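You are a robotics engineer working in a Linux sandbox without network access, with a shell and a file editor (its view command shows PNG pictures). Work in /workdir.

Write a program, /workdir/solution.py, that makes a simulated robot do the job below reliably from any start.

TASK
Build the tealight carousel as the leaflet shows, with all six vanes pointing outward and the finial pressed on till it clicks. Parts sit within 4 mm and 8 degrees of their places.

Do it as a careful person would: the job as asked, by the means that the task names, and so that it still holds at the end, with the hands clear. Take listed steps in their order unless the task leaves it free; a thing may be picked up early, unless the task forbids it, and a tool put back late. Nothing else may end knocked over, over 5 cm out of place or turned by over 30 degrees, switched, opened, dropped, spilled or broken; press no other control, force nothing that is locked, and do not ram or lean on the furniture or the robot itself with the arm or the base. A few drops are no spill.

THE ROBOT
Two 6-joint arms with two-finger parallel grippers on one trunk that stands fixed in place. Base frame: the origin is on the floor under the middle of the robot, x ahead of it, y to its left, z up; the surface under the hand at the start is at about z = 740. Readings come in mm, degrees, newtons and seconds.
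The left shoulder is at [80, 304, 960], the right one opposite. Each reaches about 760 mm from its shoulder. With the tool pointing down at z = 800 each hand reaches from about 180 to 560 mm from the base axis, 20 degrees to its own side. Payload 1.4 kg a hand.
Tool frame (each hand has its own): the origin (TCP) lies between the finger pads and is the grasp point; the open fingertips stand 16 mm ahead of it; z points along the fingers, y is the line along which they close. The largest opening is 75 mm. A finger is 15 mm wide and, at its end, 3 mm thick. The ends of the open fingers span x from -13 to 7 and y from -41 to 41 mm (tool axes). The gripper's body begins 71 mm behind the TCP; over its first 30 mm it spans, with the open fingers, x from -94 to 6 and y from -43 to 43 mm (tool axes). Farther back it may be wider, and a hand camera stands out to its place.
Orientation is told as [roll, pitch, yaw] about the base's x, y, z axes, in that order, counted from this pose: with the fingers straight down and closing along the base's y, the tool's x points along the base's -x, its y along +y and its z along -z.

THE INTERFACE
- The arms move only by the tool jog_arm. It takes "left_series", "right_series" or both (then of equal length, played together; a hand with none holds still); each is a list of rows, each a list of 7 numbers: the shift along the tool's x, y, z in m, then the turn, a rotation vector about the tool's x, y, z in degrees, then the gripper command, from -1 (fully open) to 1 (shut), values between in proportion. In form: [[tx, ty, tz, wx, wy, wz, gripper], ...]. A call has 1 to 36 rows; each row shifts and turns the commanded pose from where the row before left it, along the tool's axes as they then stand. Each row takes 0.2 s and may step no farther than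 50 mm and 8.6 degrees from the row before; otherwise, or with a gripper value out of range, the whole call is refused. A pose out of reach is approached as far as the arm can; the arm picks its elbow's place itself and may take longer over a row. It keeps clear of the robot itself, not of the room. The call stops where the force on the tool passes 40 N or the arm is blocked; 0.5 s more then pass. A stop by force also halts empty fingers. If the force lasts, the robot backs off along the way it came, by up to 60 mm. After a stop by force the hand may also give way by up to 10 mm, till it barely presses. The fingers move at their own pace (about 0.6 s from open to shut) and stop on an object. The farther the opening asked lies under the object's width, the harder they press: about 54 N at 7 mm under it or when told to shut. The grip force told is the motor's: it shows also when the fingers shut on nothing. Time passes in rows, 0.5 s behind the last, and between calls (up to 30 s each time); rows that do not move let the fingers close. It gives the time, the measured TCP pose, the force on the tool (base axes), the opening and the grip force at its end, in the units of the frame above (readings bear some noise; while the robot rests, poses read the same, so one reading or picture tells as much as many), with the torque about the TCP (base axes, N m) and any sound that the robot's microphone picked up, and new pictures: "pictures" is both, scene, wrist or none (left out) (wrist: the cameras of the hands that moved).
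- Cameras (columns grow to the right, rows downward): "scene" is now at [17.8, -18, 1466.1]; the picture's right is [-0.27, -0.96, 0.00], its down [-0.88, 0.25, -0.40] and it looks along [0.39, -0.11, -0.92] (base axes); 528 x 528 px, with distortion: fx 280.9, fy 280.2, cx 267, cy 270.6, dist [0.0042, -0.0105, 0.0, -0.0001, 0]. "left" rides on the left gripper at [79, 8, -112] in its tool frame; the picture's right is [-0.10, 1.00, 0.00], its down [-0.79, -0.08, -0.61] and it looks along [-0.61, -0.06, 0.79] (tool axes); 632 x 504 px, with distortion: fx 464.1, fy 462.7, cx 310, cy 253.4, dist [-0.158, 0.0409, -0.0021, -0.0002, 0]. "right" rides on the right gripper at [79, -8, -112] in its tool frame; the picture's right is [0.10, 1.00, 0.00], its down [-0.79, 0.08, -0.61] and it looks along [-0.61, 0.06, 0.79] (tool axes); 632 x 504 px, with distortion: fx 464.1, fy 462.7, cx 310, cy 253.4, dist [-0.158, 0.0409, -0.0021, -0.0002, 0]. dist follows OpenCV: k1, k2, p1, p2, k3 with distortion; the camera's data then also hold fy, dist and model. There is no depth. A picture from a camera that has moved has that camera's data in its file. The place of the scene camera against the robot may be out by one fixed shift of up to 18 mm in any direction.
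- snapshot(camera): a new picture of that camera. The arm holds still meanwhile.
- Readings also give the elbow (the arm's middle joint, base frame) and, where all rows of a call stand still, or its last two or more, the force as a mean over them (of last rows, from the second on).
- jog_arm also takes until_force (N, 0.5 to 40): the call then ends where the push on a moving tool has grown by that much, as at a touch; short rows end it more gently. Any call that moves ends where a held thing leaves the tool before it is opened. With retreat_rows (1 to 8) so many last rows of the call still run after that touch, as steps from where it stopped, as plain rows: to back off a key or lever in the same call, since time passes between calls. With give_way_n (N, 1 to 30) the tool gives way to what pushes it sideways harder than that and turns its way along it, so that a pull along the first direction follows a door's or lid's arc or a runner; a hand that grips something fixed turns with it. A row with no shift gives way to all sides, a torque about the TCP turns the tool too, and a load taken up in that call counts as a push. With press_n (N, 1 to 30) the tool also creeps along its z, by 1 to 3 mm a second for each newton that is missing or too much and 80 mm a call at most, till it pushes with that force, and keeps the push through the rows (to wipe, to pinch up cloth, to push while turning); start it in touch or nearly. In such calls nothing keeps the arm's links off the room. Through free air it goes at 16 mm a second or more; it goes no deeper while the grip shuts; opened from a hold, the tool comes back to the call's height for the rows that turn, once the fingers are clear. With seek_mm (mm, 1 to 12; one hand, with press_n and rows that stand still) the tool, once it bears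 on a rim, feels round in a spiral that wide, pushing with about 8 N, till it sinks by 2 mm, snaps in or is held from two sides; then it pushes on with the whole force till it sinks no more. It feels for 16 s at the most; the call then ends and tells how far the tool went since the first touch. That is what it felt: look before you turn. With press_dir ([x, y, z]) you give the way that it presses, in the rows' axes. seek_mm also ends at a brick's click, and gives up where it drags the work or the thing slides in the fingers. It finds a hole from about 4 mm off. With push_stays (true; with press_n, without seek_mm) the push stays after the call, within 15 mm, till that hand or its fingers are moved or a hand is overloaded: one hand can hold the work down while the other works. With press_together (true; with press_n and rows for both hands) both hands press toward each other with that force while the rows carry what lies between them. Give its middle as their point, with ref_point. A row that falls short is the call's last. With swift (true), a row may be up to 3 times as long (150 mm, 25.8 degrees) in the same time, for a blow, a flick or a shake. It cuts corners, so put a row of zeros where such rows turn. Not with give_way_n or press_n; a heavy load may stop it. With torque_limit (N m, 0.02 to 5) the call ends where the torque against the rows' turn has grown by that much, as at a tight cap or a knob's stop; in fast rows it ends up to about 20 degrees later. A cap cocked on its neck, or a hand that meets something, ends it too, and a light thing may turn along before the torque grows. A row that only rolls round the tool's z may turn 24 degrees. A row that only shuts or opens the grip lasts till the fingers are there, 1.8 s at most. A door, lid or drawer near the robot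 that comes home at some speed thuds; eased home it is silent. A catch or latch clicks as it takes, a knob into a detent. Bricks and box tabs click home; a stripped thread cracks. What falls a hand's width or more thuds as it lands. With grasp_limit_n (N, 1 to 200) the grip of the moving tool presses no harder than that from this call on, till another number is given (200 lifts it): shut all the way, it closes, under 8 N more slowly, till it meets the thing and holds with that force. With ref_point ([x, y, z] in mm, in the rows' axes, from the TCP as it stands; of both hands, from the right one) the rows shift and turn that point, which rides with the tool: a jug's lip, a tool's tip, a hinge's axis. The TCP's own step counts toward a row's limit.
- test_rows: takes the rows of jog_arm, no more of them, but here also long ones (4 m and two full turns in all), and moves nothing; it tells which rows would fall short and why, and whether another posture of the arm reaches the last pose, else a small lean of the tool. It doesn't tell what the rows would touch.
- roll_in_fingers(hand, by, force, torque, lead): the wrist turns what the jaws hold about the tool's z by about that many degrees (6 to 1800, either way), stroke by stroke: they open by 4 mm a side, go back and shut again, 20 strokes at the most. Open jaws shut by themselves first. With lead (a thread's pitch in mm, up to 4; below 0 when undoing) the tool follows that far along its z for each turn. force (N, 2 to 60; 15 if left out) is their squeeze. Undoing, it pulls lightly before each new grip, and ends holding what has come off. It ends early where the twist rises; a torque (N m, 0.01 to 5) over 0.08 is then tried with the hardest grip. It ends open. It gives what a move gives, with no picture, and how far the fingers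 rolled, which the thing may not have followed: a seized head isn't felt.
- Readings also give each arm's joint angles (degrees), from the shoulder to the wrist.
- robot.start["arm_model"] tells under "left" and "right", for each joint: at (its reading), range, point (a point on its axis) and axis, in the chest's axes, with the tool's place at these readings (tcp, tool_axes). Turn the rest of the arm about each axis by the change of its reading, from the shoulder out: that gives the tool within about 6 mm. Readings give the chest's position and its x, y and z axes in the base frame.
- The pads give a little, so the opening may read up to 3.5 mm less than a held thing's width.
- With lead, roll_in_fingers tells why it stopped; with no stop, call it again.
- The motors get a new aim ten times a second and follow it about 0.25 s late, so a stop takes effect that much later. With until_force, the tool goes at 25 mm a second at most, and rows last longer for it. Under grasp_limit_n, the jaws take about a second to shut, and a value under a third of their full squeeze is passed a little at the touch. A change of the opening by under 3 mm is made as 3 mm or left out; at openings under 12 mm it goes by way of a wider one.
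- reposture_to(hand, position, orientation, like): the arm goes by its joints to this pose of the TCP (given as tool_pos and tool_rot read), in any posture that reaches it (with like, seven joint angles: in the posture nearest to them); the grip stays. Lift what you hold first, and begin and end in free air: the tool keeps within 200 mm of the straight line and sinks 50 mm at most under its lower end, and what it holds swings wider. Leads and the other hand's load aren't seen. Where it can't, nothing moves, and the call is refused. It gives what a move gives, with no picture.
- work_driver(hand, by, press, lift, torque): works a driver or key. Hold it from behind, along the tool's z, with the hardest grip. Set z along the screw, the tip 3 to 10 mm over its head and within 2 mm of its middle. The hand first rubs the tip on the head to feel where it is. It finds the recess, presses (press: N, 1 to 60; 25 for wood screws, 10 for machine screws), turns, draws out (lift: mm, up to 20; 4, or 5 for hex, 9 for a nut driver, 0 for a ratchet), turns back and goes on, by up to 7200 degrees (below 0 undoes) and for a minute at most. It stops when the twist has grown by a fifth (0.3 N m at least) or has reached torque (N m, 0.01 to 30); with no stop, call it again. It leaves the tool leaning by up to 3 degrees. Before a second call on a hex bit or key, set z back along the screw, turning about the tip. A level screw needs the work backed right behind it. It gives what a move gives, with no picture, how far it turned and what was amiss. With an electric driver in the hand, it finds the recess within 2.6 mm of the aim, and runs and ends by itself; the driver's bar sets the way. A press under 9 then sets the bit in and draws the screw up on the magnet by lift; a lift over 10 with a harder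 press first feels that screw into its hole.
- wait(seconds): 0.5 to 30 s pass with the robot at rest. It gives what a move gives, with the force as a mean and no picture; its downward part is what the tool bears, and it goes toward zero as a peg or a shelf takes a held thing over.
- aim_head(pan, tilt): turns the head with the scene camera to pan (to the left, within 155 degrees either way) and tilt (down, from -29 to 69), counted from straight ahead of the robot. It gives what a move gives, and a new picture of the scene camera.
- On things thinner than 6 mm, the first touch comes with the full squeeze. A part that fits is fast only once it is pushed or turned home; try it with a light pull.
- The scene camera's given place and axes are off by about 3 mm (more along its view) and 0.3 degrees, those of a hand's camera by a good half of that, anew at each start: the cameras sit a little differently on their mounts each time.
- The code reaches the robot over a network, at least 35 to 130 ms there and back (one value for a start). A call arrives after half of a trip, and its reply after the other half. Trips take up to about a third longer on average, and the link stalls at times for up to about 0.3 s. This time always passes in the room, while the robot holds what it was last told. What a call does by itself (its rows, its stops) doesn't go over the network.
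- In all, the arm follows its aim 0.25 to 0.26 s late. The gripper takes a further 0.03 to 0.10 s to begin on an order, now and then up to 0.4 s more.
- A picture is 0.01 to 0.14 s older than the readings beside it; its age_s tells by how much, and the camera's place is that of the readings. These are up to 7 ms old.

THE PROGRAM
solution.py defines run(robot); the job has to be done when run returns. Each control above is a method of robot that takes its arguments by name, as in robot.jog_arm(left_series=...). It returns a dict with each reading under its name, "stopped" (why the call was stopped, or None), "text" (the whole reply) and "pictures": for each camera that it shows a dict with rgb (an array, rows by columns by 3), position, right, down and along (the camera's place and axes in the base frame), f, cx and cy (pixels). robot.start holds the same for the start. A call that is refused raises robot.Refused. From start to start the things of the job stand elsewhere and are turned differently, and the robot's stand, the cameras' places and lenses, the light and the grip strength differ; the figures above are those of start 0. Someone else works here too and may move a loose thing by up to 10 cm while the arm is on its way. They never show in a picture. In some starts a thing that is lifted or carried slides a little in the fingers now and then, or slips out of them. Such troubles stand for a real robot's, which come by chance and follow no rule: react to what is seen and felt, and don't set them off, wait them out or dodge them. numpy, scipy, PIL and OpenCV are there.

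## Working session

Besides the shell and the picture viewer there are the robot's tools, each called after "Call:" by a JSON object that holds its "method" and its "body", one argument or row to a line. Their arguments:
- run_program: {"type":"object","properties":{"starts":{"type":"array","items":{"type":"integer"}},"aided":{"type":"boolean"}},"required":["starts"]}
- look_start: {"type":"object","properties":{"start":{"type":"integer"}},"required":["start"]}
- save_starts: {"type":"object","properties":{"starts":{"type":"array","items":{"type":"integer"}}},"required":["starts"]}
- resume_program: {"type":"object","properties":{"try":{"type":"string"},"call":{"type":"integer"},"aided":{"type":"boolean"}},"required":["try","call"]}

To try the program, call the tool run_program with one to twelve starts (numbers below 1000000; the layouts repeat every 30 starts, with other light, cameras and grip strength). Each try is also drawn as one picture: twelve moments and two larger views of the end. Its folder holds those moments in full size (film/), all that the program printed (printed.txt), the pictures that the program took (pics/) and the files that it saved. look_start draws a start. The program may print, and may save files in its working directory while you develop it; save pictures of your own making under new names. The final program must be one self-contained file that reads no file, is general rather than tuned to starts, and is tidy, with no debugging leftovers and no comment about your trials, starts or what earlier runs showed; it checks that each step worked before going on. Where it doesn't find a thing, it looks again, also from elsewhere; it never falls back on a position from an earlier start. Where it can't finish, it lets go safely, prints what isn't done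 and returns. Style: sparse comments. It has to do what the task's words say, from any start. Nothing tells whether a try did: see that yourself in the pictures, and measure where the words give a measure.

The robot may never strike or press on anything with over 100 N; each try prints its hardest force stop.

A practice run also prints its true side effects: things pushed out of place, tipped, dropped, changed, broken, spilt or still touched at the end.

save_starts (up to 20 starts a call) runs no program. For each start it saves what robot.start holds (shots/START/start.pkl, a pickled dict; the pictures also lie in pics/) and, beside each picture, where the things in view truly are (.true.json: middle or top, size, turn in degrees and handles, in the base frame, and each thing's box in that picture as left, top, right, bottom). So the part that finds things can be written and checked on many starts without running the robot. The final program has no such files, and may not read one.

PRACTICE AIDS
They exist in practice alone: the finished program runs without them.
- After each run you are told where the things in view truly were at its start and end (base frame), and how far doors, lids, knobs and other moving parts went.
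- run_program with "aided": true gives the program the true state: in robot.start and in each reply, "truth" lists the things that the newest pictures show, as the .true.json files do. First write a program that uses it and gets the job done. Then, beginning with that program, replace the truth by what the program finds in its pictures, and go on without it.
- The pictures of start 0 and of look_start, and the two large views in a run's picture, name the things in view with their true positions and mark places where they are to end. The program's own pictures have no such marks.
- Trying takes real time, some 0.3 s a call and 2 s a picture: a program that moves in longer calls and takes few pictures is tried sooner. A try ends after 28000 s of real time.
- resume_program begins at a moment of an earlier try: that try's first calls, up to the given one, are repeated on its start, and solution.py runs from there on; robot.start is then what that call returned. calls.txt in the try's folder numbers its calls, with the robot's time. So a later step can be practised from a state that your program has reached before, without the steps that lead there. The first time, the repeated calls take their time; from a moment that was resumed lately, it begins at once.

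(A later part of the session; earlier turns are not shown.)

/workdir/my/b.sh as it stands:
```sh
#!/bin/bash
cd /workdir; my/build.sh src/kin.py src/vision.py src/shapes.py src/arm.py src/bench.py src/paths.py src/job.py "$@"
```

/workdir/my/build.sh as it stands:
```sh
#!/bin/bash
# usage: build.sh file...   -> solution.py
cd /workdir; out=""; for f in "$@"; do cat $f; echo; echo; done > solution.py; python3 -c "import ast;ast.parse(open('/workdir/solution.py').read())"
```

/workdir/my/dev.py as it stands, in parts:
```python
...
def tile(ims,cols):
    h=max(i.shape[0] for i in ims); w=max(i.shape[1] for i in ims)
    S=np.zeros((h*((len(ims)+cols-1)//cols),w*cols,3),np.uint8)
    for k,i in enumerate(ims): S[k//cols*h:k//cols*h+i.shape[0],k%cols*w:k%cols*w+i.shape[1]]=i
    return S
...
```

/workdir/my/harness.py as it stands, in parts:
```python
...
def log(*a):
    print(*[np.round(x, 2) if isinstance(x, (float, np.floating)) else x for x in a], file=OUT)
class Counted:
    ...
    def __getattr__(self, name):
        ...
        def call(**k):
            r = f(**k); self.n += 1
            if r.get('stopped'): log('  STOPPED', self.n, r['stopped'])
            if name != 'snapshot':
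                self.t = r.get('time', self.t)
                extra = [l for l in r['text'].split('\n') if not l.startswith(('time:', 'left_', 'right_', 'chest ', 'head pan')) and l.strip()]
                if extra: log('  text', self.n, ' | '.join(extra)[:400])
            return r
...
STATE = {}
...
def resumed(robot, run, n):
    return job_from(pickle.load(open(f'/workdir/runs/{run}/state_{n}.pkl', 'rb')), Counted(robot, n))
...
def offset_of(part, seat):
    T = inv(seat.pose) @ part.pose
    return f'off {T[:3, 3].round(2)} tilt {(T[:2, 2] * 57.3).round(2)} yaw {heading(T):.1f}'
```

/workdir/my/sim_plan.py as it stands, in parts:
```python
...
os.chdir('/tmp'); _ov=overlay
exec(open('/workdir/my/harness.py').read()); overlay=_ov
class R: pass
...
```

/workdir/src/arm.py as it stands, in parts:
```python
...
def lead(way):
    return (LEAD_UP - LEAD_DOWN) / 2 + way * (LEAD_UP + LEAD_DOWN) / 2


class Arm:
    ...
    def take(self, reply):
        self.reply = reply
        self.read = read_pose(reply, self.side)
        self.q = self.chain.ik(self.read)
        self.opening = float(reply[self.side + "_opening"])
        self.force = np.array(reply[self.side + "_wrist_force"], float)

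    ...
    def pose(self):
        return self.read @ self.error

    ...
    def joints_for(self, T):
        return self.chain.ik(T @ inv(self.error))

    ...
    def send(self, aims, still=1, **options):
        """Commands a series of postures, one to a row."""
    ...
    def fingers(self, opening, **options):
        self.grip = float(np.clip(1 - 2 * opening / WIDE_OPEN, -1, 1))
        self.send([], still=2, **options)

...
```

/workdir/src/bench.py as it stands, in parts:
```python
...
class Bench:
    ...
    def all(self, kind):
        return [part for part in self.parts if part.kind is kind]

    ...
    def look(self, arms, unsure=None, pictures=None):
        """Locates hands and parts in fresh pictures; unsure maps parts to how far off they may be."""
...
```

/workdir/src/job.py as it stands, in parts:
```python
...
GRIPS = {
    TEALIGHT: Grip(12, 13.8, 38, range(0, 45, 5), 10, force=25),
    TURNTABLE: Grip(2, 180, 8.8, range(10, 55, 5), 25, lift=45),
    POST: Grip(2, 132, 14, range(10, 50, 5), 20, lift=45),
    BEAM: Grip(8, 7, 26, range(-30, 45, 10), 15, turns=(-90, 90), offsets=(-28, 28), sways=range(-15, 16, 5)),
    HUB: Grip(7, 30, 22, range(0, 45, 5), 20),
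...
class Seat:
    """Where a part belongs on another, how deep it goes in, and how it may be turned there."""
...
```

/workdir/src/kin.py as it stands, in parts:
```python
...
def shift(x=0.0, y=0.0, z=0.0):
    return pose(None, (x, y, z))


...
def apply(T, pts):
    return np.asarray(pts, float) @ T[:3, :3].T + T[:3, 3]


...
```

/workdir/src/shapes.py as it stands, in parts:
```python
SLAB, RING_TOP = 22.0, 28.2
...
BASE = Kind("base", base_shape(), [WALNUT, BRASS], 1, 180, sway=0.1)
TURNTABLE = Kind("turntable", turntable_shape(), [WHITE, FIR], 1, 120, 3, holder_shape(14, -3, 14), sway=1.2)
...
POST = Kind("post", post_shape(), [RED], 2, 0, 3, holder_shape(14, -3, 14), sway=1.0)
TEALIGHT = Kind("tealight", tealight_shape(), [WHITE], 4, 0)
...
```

```bash
cd /workdir && tail -n 40 runs/008_start*/out.txt; ls runs/008_start1/pics | tr '\n' ' '
```

```text
==> runs/008_start0/out.txt <==
  look 7 r 827/976 d=2.5mm,0.6° post6:0.59/27 0.5s
  text 8 right joints allow a turn about the tool's z of: [120.0, -120.0]
  look 9 r 373/503 d=1.5mm,0.7° tealight2:0.59/63 0.2s
  text 10 right joints allow a turn about the tool's z of: [120.0, -120.0]
    reach [-0.02  0.33 -0.29]
  look 11 r 322/425 d=0.4mm,0.2° 0.2s
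  text 12 right joints allow a turn about the tool's z of: [120.0, -120.0]
  text 13 right joints allow a turn about the tool's z of: [120.0, -120.0]
  look 14 r 707/845 d=0.6mm,0.4° held 0.80/132 [-0.9 -0.2 -1.4 -0.2  0.5  0.5] 0.3s
opening 36.2
CHECKPOINT 14 picked
  text 15 right joints allow a turn about the tool's z of: [120.0, -110.0]
  look 16 r 875/900 d=1.1mm,0.4° held 0.83/136 [ 0.1 -0.  -0.2  0.1 -0.2 -0. ] 0.4s
  text 17 right joints allow a turn about the tool's z of: [120.0, -110.0]
  text 18 left joints allow a turn about the tool's z of: [120.0, -120.0]
  text 19 left joints allow a turn about the tool's z of: [100.0, -140.0]
  look 21 r 776/796 d=2.0mm,0.3° l 1119/1332 d=6.5mm,1.3° held 0.62/199 [-0.2  0.1  0.5 -0.1 -0.1  0. ] 0.8s
off [ 2.35 -1.57 19.35] tilt [-0.05  0.2 ] yaw -20.3 2
CHECKPOINT 21 hover
  text 22 right joints allow a turn about the tool's z of: [120.0, -110.0]
    reach [-0.47  1.01  1.23]
  text 23 right joints allow a turn about the tool's z of: [120.0, -110.0]
  text 24 right joints allow a turn about the tool's z of: [120.0, -110.0]
    reach [-1.57 -0.98 -2.97]
  text 25 right joints allow a turn about the tool's z of: [120.0, -110.0]
  text 26 right joints allow a turn about the tool's z of: [120.0, -110.0]
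    reach [ 0.56 -0.33  0.34]
  text 27 right joints allow a turn about the tool's z of: [120.0, -110.0]
  text 28 right joints allow a turn about the tool's z of: [120.0, -110.0]
    reach [-2.33 -1.05 -6.2 ]
  text 29 right joints allow a turn about the tool's z of: [120.0, -110.0]
  text 30 right joints allow a turn about the tool's z of: [120.0, -110.0]
    reach [2.52 1.05 3.04]
  text 31 right joints allow a turn about the tool's z of: [120.0, -110.0]
  text 32 right joints allow a turn about the tool's z of: [120.0, -110.0]
    reach [-1.49 -0.74 -1.39]
off [1.53 0.66 9.59] tilt [-0.67 -0.13] yaw -20.1
  look 34 r 752/768 d=0.9mm,0.1° l 327/1283 d=0.0mm,0.0° held 0.68/202 [ 0.1  0.  -0.1 -0.  -0.1  0. ] base0:0.39/735 beam10:0.19/101 vane11:0.45/100 vane12:0.43/76 vane14:0.37/115 vane15:0.56/45 vane16:0.47/51 0.3s
off [ 1.93  0.31 10.22] tilt [-0.59  0.04] yaw -20.0
CHECKPOINT 34 above

==> runs/008_start1/out.txt <==
  text 13 right joints allow a turn about the tool's z of: [120.0, -120.0]
    reach [-0.48 -0.58 -5.11]
  text 14 right joints allow a turn about the tool's z of: [120.0, -120.0]
  text 15 right joints allow a turn about the tool's z of: [120.0, -120.0]
    reach [0.02 0.72 0.89]
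  look 16 r 864/930 d=0.1mm,0.2° 0.2s
  text 17 right joints allow a turn about the tool's z of: [120.0, -120.0]
  text 18 right joints allow a turn about the tool's z of: [120.0, -120.0]
  look 19 r 631/672 d=0.8mm,0.2° held 0.84/200 [ 0.6 -0.1  0.5 -0.2  1.7  0.1] 0.2s
opening 14.1
CHECKPOINT 19 picked
  text 20 right joints allow a turn about the tool's z of: [110.0, -130.0]
  look 21 r 1127/1164 d=3.9mm,0.6° held 0.90/203 [ 0.   0.   0.2 -0.   0.3  0. ] 0.4s
  text 22 right joints allow a turn about the tool's z of: [110.0, -130.0]
  text 23 left joints allow a turn about the tool's z of: [130.0, -120.0]
  text 24 left joints allow a turn about the tool's z of: [90.0, -150.0]
  look 26 r 830/872 d=1.8mm,0.3° l 1243/1517 d=8.9mm,2.9° held 0.88/395 [-0.2  0.   0.2  0.   0.1 -0. ] vane16:0.50/40 0.9s
off [-0.33 -2.08 27.12] tilt [-0.15 -0.24] yaw -40.3 2
CHECKPOINT 26 hover
  text 27 right joints allow a turn about the tool's z of: [110.0, -130.0]
    reach [-1.76 -0.05 -1.92]
  text 28 right joints allow a turn about the tool's z of: [110.0, -130.0]
  text 29 right joints allow a turn about the tool's z of: [110.0, -130.0]
    reach [2.43 1.41 0.67]
  text 30 right joints allow a turn about the tool's z of: [110.0, -130.0]
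  text 31 right joints allow a turn about the tool's z of: [110.0, -130.0]
    reach [-2.08 -0.91 -2.01]
  text 32 right joints allow a turn about the tool's z of: [110.0, -130.0]
  text 33 right joints allow a turn about the tool's z of: [110.0, -130.0]
    reach [0.58 0.28 0.38]
  text 34 right joints allow a turn about the tool's z of: [110.0, -130.0]
  text 35 right joints allow a turn about the tool's z of: [110.0, -130.0]
    reach [0.76 0.02 2.28]
  text 36 right joints allow a turn about the tool's z of: [110.0, -130.0]
  text 37 right joints allow a turn about the tool's z of: [110.0, -130.0]
    reach [ 0.46 -0.18 -0.42]
off [-0.47  0.17 16.42] tilt [ 0.01 -0.09] yaw -40.0
  look 39 r 201/865 d=0.0mm,0.0° l 539/1520 d=0.0mm,0.0° held 0.49/402 [ 0. -0.  0.  0.  0.  0.] base0:0.26/808 post5:0.49/402 turntable7:0.38/48 hub8:0.23/744 finial9:0.43/42 beam10:0.31/55 vane13:0.50/34 vane14:0.57/108 vane15:0.46/52 0.2s
off [-0.47  0.17 16.42] tilt [ 0.01 -0.09] yaw -40.0
CHECKPOINT 39 above

==> runs/008_start2/out.txt <==
  look 7 r 150/179 d=4.6mm,1.1° 0.2s
  text 8 right joints allow a turn about the tool's z of: [110.0, 0.0]
  look 9 r 161/188 d=1.8mm,0.3° 0.2s
  text 10 right joints allow a turn about the tool's z of: [110.0, -20.0]
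    reach [ 1.18  0.52 -0.01]
  text 11 right joints allow a turn about the tool's z of: [110.0, 0.0]
  text 12 right joints allow a turn about the tool's z of: [110.0, -10.0]
    reach [ 1.48  1.62 -3.1 ]
  text 13 right joints allow a turn about the tool's z of: [110.0, 0.0]
  text 14 right joints allow a turn about the tool's z of: [110.0, -10.0]
    reach [ 0.08  0.22 -2.09]
  text 15 right joints allow a turn about the tool's z of: [110.0, 0.0]
  text 16 right joints allow a turn about the tool's z of: [110.0, -10.0]
    reach [-2.84 -2.9  -4.76]
  look 17 r 158/170 d=0.3mm,0.1° 0.2s
  text 18 right joints allow a turn about the tool's z of: [110.0, -10.0]
  text 19 right hand out of reach, approached as far as the arm can: row 15 (row 15: the arm would meet the other arm; short by 3.0 mm and 0.0 degrees) | right joints allow a turn about the tool's z of: [110.0, 0.0]
  look 20 r 0/0 d=0.0mm,0.0° held 0.88/121 [-0.2 -0.  -0.6  0.1  2.1 -0.2] 0.1s
opening 7.8
CHECKPOINT 20 picked
  text 21 right joints allow a turn about the tool's z of: [150.0, -90.0]
  look 22 r 114/117 d=3.2mm,0.8° held 0.83/121 [-0.2  0.1  0.   0.4 -0.4 -0.6] 0.1s
  text 23 right joints allow a turn about the tool's z of: [150.0, -90.0]
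  text 24 left joints allow a turn about the tool's z of: [120.0, -120.0]
  text 25 left joints allow a turn about the tool's z of: [100.0, -140.0]
  look 27 r 257/275 d=1.1mm,0.6° l 1215/1465 d=11.3mm,1.6° held 0.87/575 [-0.1  0.   0.2 -0.1 -0.1  0. ] vane14:0.55/56 0.6s
off [ 0.18 -0.23 32.95] tilt [-0.02  0.12] yaw 0.0 2
CHECKPOINT 27 hover
  text 28 right joints allow a turn about the tool's z of: [150.0, -90.0]
    reach [2.03 1.15 2.99]
  text 29 right joints allow a turn about the tool's z of: [150.0, -90.0]
  text 30 right joints allow a turn about the tool's z of: [150.0, -90.0]
    reach [-3.17  0.11 -2.25]
  text 31 right joints allow a turn about the tool's z of: [150.0, -90.0]
  text 32 right joints allow a turn about the tool's z of: [150.0, -90.0]
    reach [-0.12  0.14  0.35]
off [ 0.12 -0.14 22.65] tilt [0.03 0.07] yaw -0.1
  look 34 r 338/362 d=0.9mm,0.3° l 571/1472 d=0.0mm,0.0° held 0.44/567 [0. 0. 0. 0. 0. 0.] base0:0.21/555 turntable7:0.44/567 vane11:0.28/108 0.2s
off [ 0.73  0.87 21.98] tilt [ 0.03 -0.25] yaw -0.0
CHECKPOINT 34 above
000_left.json 000_left.png 000_right.json 000_right.png 000_scene.json 000_scene.png 002_left.json 002_left.png 005_right.json 005_right.png 010_right.json 010_right.png 013_right.json 013_right.png 020_right.json 020_right.png 024_right.json 024_right.png 026_right.json 026_right.png 032_right.json 032_right.png 033_left.json 033_left.png 048_right.json 048_right.png 049_left.json 049_left.png 
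```

```bash
cd /workdir && tail -3 runs/008_start1/calls.txt; cat runs/008_start1/pics/033_left.json; echo; cat runs/008_start1/pics/049_left.json; python3 - <<'E'
p='/workdir/my/harness.py'; s=open(p).read()
s=s.replace("and l.strip()]","and l.strip() and 'joints allow' not in l]")
open(p,'w').write(s)
E
cat > my/exp7.py <<'E'
def run(robot):
    s = int(os.getcwd().split('start')[-1].split('_')[0])
    job = STATE['job'] = resumed(robot, f'008_start{s}', {0: 34, 1: 39, 2: 34}[s]); b = job.bench; base = b.all(BASE)[0]; r = job.robot
    kind, seat = [(TEALIGHT, Seat(TEALIGHT, base, shift(66, 56, SLAB), 6.2)), (POST, Seat(POST, base, shift(0, 80, 8), 14)), (TURNTABLE, Seat(TURNTABLE, base, shift(0, 0, 1), 21, (0, 120, 240)))][s % 3]
    left, arm = job.arms; part = arm.held
    for k in range(4):
        rep = r.wait(seconds=3)
        for a in job.arms:
            q = a.q; a.take(rep); log('creep', a.side, (a.q - q).round(3), 'aim-q', a.aim - a.q)
    b.look(job.arms); log(offset_of(part, seat))
    up = arm.pose[:3, :3].T @ [0, 0, -1]
    arm.take(r.jog_arm(right_series=[[0, 0, 0, 0, 0, 0, 1]] * 3, press_n=8, seek_mm=3, press_dir=[float(v) for v in up])); left.take(arm.reply)
    log(offset_of(part, seat), arm.force, 'aim-q', arm.aim - arm.q)
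    b.look(job.arms); log(offset_of(part, seat))
    for k in range(2):
        arm.take(r.jog_arm(right_series=[[0, 0, 0, 0, 0, 0, 1]] * 3)); left.take(arm.reply); log(offset_of(part, seat), arm.force)
    arm.fingers(GRIPS[kind].width + 14); log(offset_of(part, seat), arm.force)
E
my/b.sh my/harness.py my/exp7.py
```

```text
37 70.7 s jog_arm
38 70.8 s snapshot
39 70.9 s snapshot
{"position": [403.8, 88.3, 828.4], "right": [0.9622, 0.2488, 0.1102], "down": [-0.0938, -0.0772, 0.9926], "along": [0.2555, -0.9655, -0.0509], "f": 464.1, "cx": 310.0, "cy": 253.4, "fy": 462.7, "dist": [-0.158, 0.0409, -0.0021, -0.0002, 0], "model": "radial", "age_s": 0.017}
{"position": [406.2, 87.9, 828.7], "right": [0.9607, 0.2525, 0.1149], "down": [-0.0987, -0.0755, 0.9922], "along": [0.2591, -0.9646, -0.0476], "f": 464.1, "cx": 310.0, "cy": 253.4, "fy": 462.7, "dist": [-0.158, 0.0409, -0.0021, -0.0002, 0], "model": "radial", "age_s": 0.031}
```

Call:
{"method": "resume_program", "body": {
  "try": "008_start1",
  "call": 39,
  "aided": true
}}

```text
start 1: the program ran to its end; ended at 109 s after 12 calls; force stops 0; side effects: none; picture: runs/009_start1/film.png
truly, at the start (base frame, mm): carousel base middle [466.0, -201.0, 763.0], turned -91.0 degrees; tree turntable middle [491.0, 128.0, 871.0], turned -91.0 degrees; tealight middle [329.0, -34.0, 757.0], turned -91.0 degrees; tealight middle [330.0, 38.0, 757.0], turned -91.0 degrees; tealight middle [401.0, -35.0, 757.0], turned -91.0 degrees; tealight middle [402.0, 37.0, 757.0], turned -91.0 degrees; turned post middle [336.0, 111.0, 836.0], turned -91.0 degrees; turned post middle [337.0, 171.0, 836.0], turned -91.0 degrees; top beam middle [586.0, -463.0, 765.0], turned -91.0 degrees; spoked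 hub middle [519.0, -7.0, 767.0], turned -81.0 degrees; fan vane middle [349.0, -379.0, 769.0], turned -1.0 degrees; fan vane middle [348.0, -459.0, 769.0], turned -1.0 degrees; fan vane middle [346.0, -539.0, 769.0], turned -1.0 degrees; fan vane middle [474.0, -381.0, 769.0], turned -1.0 degrees; fan vane middle [473.0, -461.0, 769.0], turned -1.0 degrees; fan vane middle [471.0, -541.0, 769.0], turned -1.0 degrees
truly, at the end (base frame, mm): carousel base middle [466.0, -201.0, 763.0], turned -91.0 degrees; tree turntable middle [491.0, 128.0, 871.0], turned -91.0 degrees; tealight middle [329.0, -34.0, 757.0], turned -91.0 degrees; tealight middle [330.0, 38.0, 757.0], turned -91.0 degrees; tealight middle [401.0, -35.0, 757.0], turned -91.0 degrees; tealight middle [402.0, 37.0, 757.0], turned -91.0 degrees; turned post middle [468.0, -121.0, 841.0], turned -139.0 degrees; turned post middle [337.0, 171.0, 836.0], turned -91.0 degrees; top beam middle [586.0, -463.0, 765.0], turned -91.0 degrees; spoked hub middle [519.0, -7.0, 767.0], turned -81.0 degrees; fan vane middle [349.0, -379.0, 769.0], turned -1.0 degrees; fan vane middle [348.0, -459.0, 769.0], turned -1.0 degrees; fan vane middle [347.0, -539.0, 769.0], turned -1.0 degrees; fan vane middle [474.0, -381.0, 769.0], turned -1.0 degrees; fan vane middle [473.0, -461.0, 769.0], turned -1.0 degrees; fan vane middle [472.0, -541.0, 769.0], turned -1.0 degrees
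```

```bash
cd /workdir && cat runs/009_start1/out.txt; python3 - <<'E'
exec(open('/workdir/my/dev.py').read())
fs=sorted(glob.glob('runs/009_start1/pics/*[lr][ei]*t.png')); print(fs)
cv2.imwrite('my/a.png',tile([cv2.imread(f)[::-1,::-1] for f in fs[-4:]],2))
E
```

```text
creep left [ 0.15  0.25 -0.47 -0.08 -0.32  0.03] aim-q [ 0.13  0.88 -0.78 -0.79 -0.52  0.89]
creep right [-0.   -0.05  0.12 -0.07 -0.   -0.  ] aim-q [ 0.17  0.53  0.46 -0.85  0.23  0.15]
creep left [ 0.04 -0.02  0.06 -0.14  0.06  0.04] aim-q [ 0.09  0.9  -0.84 -0.65 -0.58  0.85]
creep right [ 0.04  0.05  0.08 -0.13  0.01  0.04] aim-q [ 0.14  0.48  0.38 -0.72  0.22  0.11]
creep left [ 0.02  0.03 -0.08  0.06  0.02  0.02] aim-q [ 0.07  0.88 -0.75 -0.71 -0.59  0.83]
creep right [ 0.01  0.06 -0.04  0.08 -0.01  0.01] aim-q [ 0.13  0.42  0.42 -0.8   0.23  0.11]
creep left [-0.03  0.04 -0.12  0.02 -0.11 -0.04] aim-q [ 0.09  0.83 -0.64 -0.73 -0.49  0.87]
creep right [-0.02 -0.08  0.2  -0.12 -0.01 -0.02] aim-q [ 0.15  0.5   0.22 -0.68  0.24  0.13]
  look 45 l 1250/1539 d=0.5mm,0.2° r 805/882 d=1.8mm,0.2° held 0.88/404 [-0.2  0.   0.2  0.   0.1  0. ] turntable7:0.21/57 0.2s
off [-0.39 -0.08 17.08] tilt [-0.21 -0.19] yaw -40.1
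  text 46 the right tool went since the first touch: [0.2, -0.2, -0.2]
off [13.46  5.52 -1.02] tilt [-6.07 -2.51] yaw -39.8 [-3.5 -1.6  7.6] aim-q [  0.05   5.24 -12.58  13.7    0.05   0.38]
  look 48 l 1055/1509 d=0.2mm,0.0° r 882/921 d=2.1mm,0.3° held 0.30/367 [ 0. -0.  0.  0.  0.  0.] post5:0.30/367 beam10:0.56/66 vane16:0.53/36 0.4s
off [14.44  5.75  0.89] tilt [-6.24 -2.71] yaw -39.8
off [14.54  5.76  0.99] tilt [-6.24 -2.71] yaw -39.8 [-3.5 -3.1  6.7]
off [14.54  5.86  0.99] tilt [-6.24 -2.71] yaw -39.8 [-2.9 -1.8  7.1]
off [ -1.75  -1.5  -17.89] tilt [-2.96 -1.19] yaw -39.8 [ 0.6 -0.8  1.7]
['runs/009_start1/pics/050_left.png', 'runs/009_start1/pics/057_left.png', 'runs/009_start1/pics/058_right.png', 'runs/009_start1/pics/061_left.png', 'runs/009_start1/pics/062_right.png']
```

View /workdir/my/a.png

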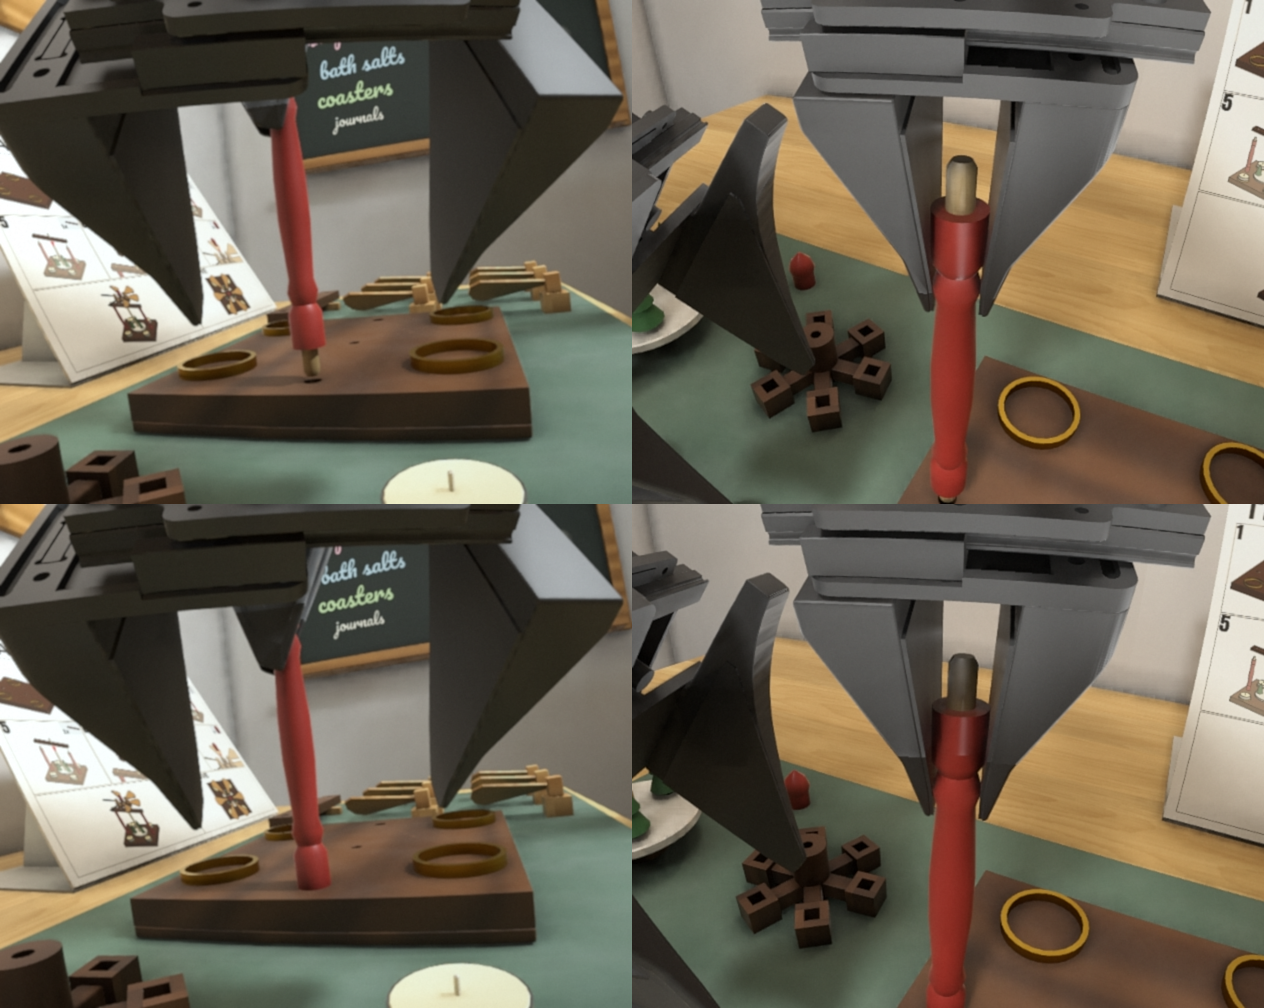

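```bash
cd /workdir && cat > my/exp8.py <<'E'
def run(robot):
    s = int(os.getcwd().split('start')[-1].split('_')[0])
    job = STATE['job'] = resumed(robot, f'008_start{s}', {0: 21, 1: 26, 2: 27}[s]); b = job.bench; r = job.robot
    left, arm = job.arms; part = arm.held; tip = part.local[:3, 3]
    T0 = shift(z=3) @ arm.pose; rnd = np.random.default_rng(1); data = []
    for name, up, side, rows, two in (('10 slow', 10, 1.2, 5, 0), ('10 fast', 10, 1.2, 2, 0), ('20 two', 20, 1.0, 5, 1), ('12 two slow', 12, 1.0, 8, 1), ('20 fast', 20, 1.2, 3, 0), ('10 1row', 10, 1.2, 1, 0)):
        E = []
        for k in range(9):
            T = shift(*(rnd.normal(0, 1.0, 3) if k > 4 else np.zeros(3))) @ T0
            goal = arm.joints_for(T); top = arm.joints_for(shift(z=up) @ T); d = goal - top
            way = np.where(arm.joints_for(T0) - arm.joints_for(shift(z=up) @ T0) >= 0, 1.0, -1.0)
            back = goal - way * np.maximum(np.abs(d), side)
            aims = [back - lead(-way) * -1] * 2 + [back + lead(way)]
            if two:
                mid = np.where(np.abs(d) < 0.3, goal, top)
                aims += [back + (mid - back) * t + lead(way) for t in (0.5, 1)] + [mid + (goal - mid) * t + lead(way) for t in np.arange(1, rows + 1) / rows]
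            else:
                aims += [back + (goal - back) * t + lead(way) for t in np.arange(1, rows + 1) / rows]
            arm.send(aims)
            E.append(np.r_[apply(arm.pose, tip) - apply(T, tip), arm.q - goal])
        E = np.array(E); log(name, 'd', d, '\n  mean', E[1:].mean(0), '\n  sd same', E[1:5].std(0), '\n  sd all', E[1:].std(0), '\n  first', E[0] - E[1:].mean(0))
E
my/b.sh my/harness.py my/exp8.py
```

```text
(no output)
```

Call:
{"method": "resume_program", "body": {
  "try": "008_start1",
  "call": 26,
  "aided": true
}}

```text
start 1: the program ran to its end; ended at 191 s after 54 calls; force stops 0; side effects: carousel post1 is still touched; picture: runs/010_start1/film.png
truly, at the start (base frame, mm): carousel base middle [466.0, -201.0, 763.0], turned -91.0 degrees; tree turntable middle [491.0, 128.0, 871.0], turned -91.0 degrees; tealight middle [329.0, -34.0, 757.0], turned -91.0 degrees; tealight middle [330.0, 38.0, 757.0], turned -91.0 degrees; tealight middle [401.0, -35.0, 757.0], turned -91.0 degrees; tealight middle [402.0, 37.0, 757.0], turned -91.0 degrees; turned post middle [336.0, 111.0, 836.0], turned -91.0 degrees; turned post middle [337.0, 171.0, 836.0], turned -91.0 degrees; top beam middle [586.0, -463.0, 765.0], turned -91.0 degrees; spoked hub middle [519.0, -7.0, 767.0], turned -81.0 degrees; fan vane middle [349.0, -379.0, 769.0], turned -1.0 degrees; fan vane middle [348.0, -459.0, 769.0], turned -1.0 degrees; fan vane middle [346.0, -539.0, 769.0], turned -1.0 degrees; fan vane middle [474.0, -381.0, 769.0], turned -1.0 degrees; fan vane middle [473.0, -461.0, 769.0], turned -1.0 degrees; fan vane middle [471.0, -541.0, 769.0], turned -1.0 degrees
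truly, at the end (base frame, mm): carousel base middle [466.0, -201.0, 763.0], turned -91.0 degrees; tree turntable middle [491.0, 128.0, 871.0], turned -91.0 degrees; tealight middle [329.0, -34.0, 757.0], turned -91.0 degrees; tealight middle [330.0, 38.0, 757.0], turned -91.0 degrees; tealight middle [401.0, -35.0, 757.0], turned -91.0 degrees; tealight middle [402.0, 37.0, 757.0], turned -91.0 degrees; turned post middle [469.0, -120.0, 872.0], turned -138.0 degrees; turned post middle [337.0, 171.0, 836.0], turned -91.0 degrees; top beam middle [586.0, -463.0, 765.0], turned -91.0 degrees; spoked hub middle [519.0, -7.0, 767.0], turned -81.0 degrees; fan vane middle [349.0, -379.0, 769.0], turned -1.0 degrees; fan vane middle [348.0, -459.0, 769.0], turned -1.0 degrees; fan vane middle [347.0, -539.0, 769.0], turned -1.0 degrees; fan vane middle [474.0, -381.0, 769.0], turned -1.0 degrees; fan vane middle [473.0, -461.0, 769.0], turned -1.0 degrees; fan vane middle [471.0, -541.0, 769.0], turned -1.0 degrees
```

Call:
{"method": "resume_program", "body": {
  "try": "008_start0",
  "call": 21,
  "aided": true
}}

```text
start 0: the program ran to its end; ended at 181 s after 54 calls; force stops 0; side effects: carousel light1 is still touched; carousel light1 does not stay where it was left; picture: runs/011_start0/film.png
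truly, at the start (base frame, mm): carousel base middle [479.0, -201.0, 763.0], turned -87.0 degrees; tree turntable middle [482.0, 130.0, 871.0], turned -87.0 degrees; tealight middle [330.0, -43.0, 757.0], turned -87.0 degrees; tealight middle [327.0, 28.0, 757.0], turned -87.0 degrees; tealight middle [402.0, -40.0, 757.0], turned -87.0 degrees; tealight middle [398.0, 32.0, 757.0], turned -87.0 degrees; turned post middle [328.0, 102.0, 836.0], turned -87.0 degrees; turned post middle [325.0, 161.0, 836.0], turned -87.0 degrees; top beam middle [617.0, -454.0, 765.0], turned -87.0 degrees; spoked hub middle [519.0, -4.0, 767.0], turned -77.0 degrees; fan vane middle [375.0, -387.0, 769.0], turned 3.0 degrees; fan vane middle [379.0, -467.0, 769.0], turned 3.0 degrees; fan vane middle [383.0, -546.0, 769.0], turned 3.0 degrees; fan vane middle [499.0, -380.0, 769.0], turned 3.0 degrees; fan vane middle [504.0, -460.0, 769.0], turned 3.0 degrees; fan vane middle [508.0, -540.0, 769.0], turned 3.0 degrees
truly, at the end (base frame, mm): carousel base middle [479.0, -201.0, 763.0], turned -87.0 degrees; tree turntable middle [482.0, 130.0, 871.0], turned -87.0 degrees; tealight middle [545.0, -143.0, 802.0], turned -109.0 degrees; tealight middle [327.0, 28.0, 757.0], turned -87.0 degrees; tealight middle [402.0, -40.0, 757.0], turned -87.0 degrees; tealight middle [398.0, 32.0, 757.0], turned -87.0 degrees; turned post middle [328.0, 102.0, 836.0], turned -87.0 degrees; turned post middle [325.0, 161.0, 836.0], turned -87.0 degrees; top beam middle [617.0, -454.0, 765.0], turned -87.0 degrees; spoked hub middle [519.0, -4.0, 767.0], turned -77.0 degrees; fan vane middle [375.0, -387.0, 769.0], turned 3.0 degrees; fan vane middle [379.0, -467.0, 769.0], turned 3.0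 degrees; fan vane middle [383.0, -546.0, 769.0], turned 3.0 degrees; fan vane middle [499.0, -380.0, 769.0], turned 3.0 degrees; fan vane middle [504.0, -460.0, 769.0], turned 3.0 degrees; fan vane middle [508.0, -540.0, 769.0], turned 3.0 degrees
```

```bash
cd /workdir && cat runs/010_start1/out.txt runs/011_start0/out.txt
```

```text
10 slow d [ 0.    0.15  2.04 -2.19  0.    0.  ] 
  mean [ 0.97  1.6   1.46  0.12 -0.14 -0.08 -0.09 -0.06 -0.07] 
  sd same [0.32 0.63 0.69 0.06 0.08 0.15 0.15 0.04 0.17] 
  sd all [0.38 0.82 0.57 0.09 0.15 0.25 0.23 0.16 0.14] 
  first [-0.97 -0.09  0.63  0.14 -0.05 -0.09  0.25  0.17  0.02]
10 fast d [ 0.    0.14  2.05 -2.19  0.    0.  ] 
  mean [-0.15  1.85  0.45  0.12  0.16 -0.35  0.2  -0.21 -0.17] 
  sd same [0.96 0.48 0.63 0.12 0.12 0.21 0.1  0.09 0.17] 
  sd all [0.84 0.56 0.67 0.11 0.14 0.22 0.12 0.13 0.12] 
  first [ 0.16 -0.31 -0.25 -0.01  0.13 -0.15  0.1   0.13  0.28]
20 two d [ 0.    0.18  4.27 -4.44  0.    0.  ] 
  mean [ 0.99  1.86  1.8   0.1   0.17 -0.66  0.36 -0.14 -0.08] 
  sd same [0.55 0.44 0.18 0.1  0.14 0.27 0.31 0.14 0.08] 
  sd all [0.66 0.48 0.39 0.08 0.13 0.25 0.24 0.11 0.13] 
  first [-0.67  0.5  -1.6   0.18 -0.04  0.41 -0.35  0.17  0.14]
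12 two slow d [ 0.    0.18  2.45 -2.63  0.    0.  ] 
  mean [ 0.83  2.96  0.27  0.23  0.45 -0.76  0.3  -0.12  0.03] 
  sd same [0.38 0.3  0.26 0.06 0.23 0.33 0.21 0.13 0.14] 
  sd all [0.56 0.45 1.47 0.1  0.25 0.25 0.18 0.16 0.16] 
  first [-0.6  -0.26  1.04 -0.11 -0.37  0.36 -0.11 -0.2  -0.11]
20 fast d [ 0.    0.23  4.19 -4.42  0.    0.  ] 
  mean [ 0.18  2.88 -0.7   0.25  0.53 -0.69  0.28 -0.13  0.  ] 
  sd same [0.8  0.36 0.63 0.07 0.18 0.32 0.2  0.11 0.15] 
  sd all [0.84 0.77 0.89 0.09 0.24 0.42 0.25 0.13 0.11] 
  first [ 0.27 -0.22 -0.4   0.03  0.17 -0.19  0.1   0.07 -0.12]
10 1row d [ 0.    0.15  2.03 -2.19  0.    0.  ] 
  mean [-0.4   2.83 -1.84  0.27  0.67 -0.66  0.27 -0.17 -0.13] 
  sd same [1.09 0.31 1.09 0.14 0.36 0.5  0.26 0.1  0.11] 
  sd all [1.36 0.74 1.08 0.11 0.3  0.45 0.28 0.11 0.13] 
  first [ 1.46 -0.24  2.36 -0.23  0.09 -0.66  0.46 -0.22 -0.11]
10 slow d [ 0.    0.41  1.51 -1.92  0.    0.  ] 
  mean [ 0.32  0.31 -1.13 -0.04  0.11  0.05 -0.21 -0.18 -0.1 ] 
  sd same [1.25 0.32 1.95 0.05 0.14 0.28 0.22 0.14 0.12] 
  sd all [1.34 0.29 1.66 0.04 0.14 0.4  0.21 0.13 0.11] 
  first [-1.55 -1.03 -1.57 -0.11 -0.1   0.54 -0.17 -0.07  0.24]
10 fast d [ 0.    0.41  1.52 -1.92  0.    0.  ] 
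  mean [ 0.08  0.34 -1.79 -0.04  0.24 -0.05 -0.14 -0.23 -0.14] 
  sd same [0.55 0.17 0.87 0.02 0.21 0.41 0.26 0.05 0.09] 
  sd all [1.13 0.68 1.76 0.08 0.25 0.49 0.38 0.08 0.08] 
  first [-2.22  0.35 -3.41  0.08 -0.24  1.23 -0.82 -0.05  0.17]
20 two d [ 0.    0.65  3.32 -3.98  0.    0.  ] 
  mean [ 1.59  0.06 -0.29 -0.12  0.18 -0.26 -0.14 -0.22 -0.1 ] 
  sd same [0.47 0.31 0.45 0.08 0.19 0.39 0.29 0.15 0.13] 
  sd all [0.48 0.56 0.71 0.08 0.21 0.47 0.35 0.12 0.12] 
  first [-1.37  0.2  -1.7   0.1  -0.13  0.63 -0.37  0.11  0.08]
12 two slow d [ 0.    0.49  1.81 -2.3   0.    0.  ] 
  mean [ 1.62 -0.69 -1.59 -0.2   0.3  -0.19 -0.25 -0.25 -0.25] 
  sd same [0.3  0.22 1.06 0.02 0.04 0.29 0.24 0.09 0.02] 
  sd all [0.62 0.31 1.05 0.06 0.21 0.52 0.37 0.12 0.04] 
  first [-1.32  0.59 -1.4   0.1  -0.19  0.69 -0.43 -0.    0.06]
20 fast d [ 0.    0.75  3.15 -3.9   0.    0.  ] 
  mean [ 1.62 -1.19 -1.37 -0.26  0.4  -0.44  0.01 -0.29 -0.36] 
  sd same [0.53 0.43 0.57 0.07 0.15 0.28 0.19 0.06 0.11] 
  sd all [0.48 0.36 0.49 0.06 0.17 0.31 0.27 0.07 0.09] 
  first [-0.86 -0.02 -0.03  0.03 -0.18  0.35 -0.11  0.02  0.04]
10 1row d [ 0.    0.41  1.5  -1.92  0.    0.  ] 
  mean [ 1.49 -0.34 -2.06 -0.17  0.6  -0.67  0.11 -0.33 -0.45] 
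  sd same [0.37 0.65 0.79 0.09 0.13 0.39 0.36 0.07 0.13] 
  sd all [0.9  0.67 1.12 0.07 0.2  0.49 0.39 0.08 0.1 ] 
  first [-2.72  0.   -2.15  0.08 -0.15  0.77 -0.22 -0.    0.15]
```

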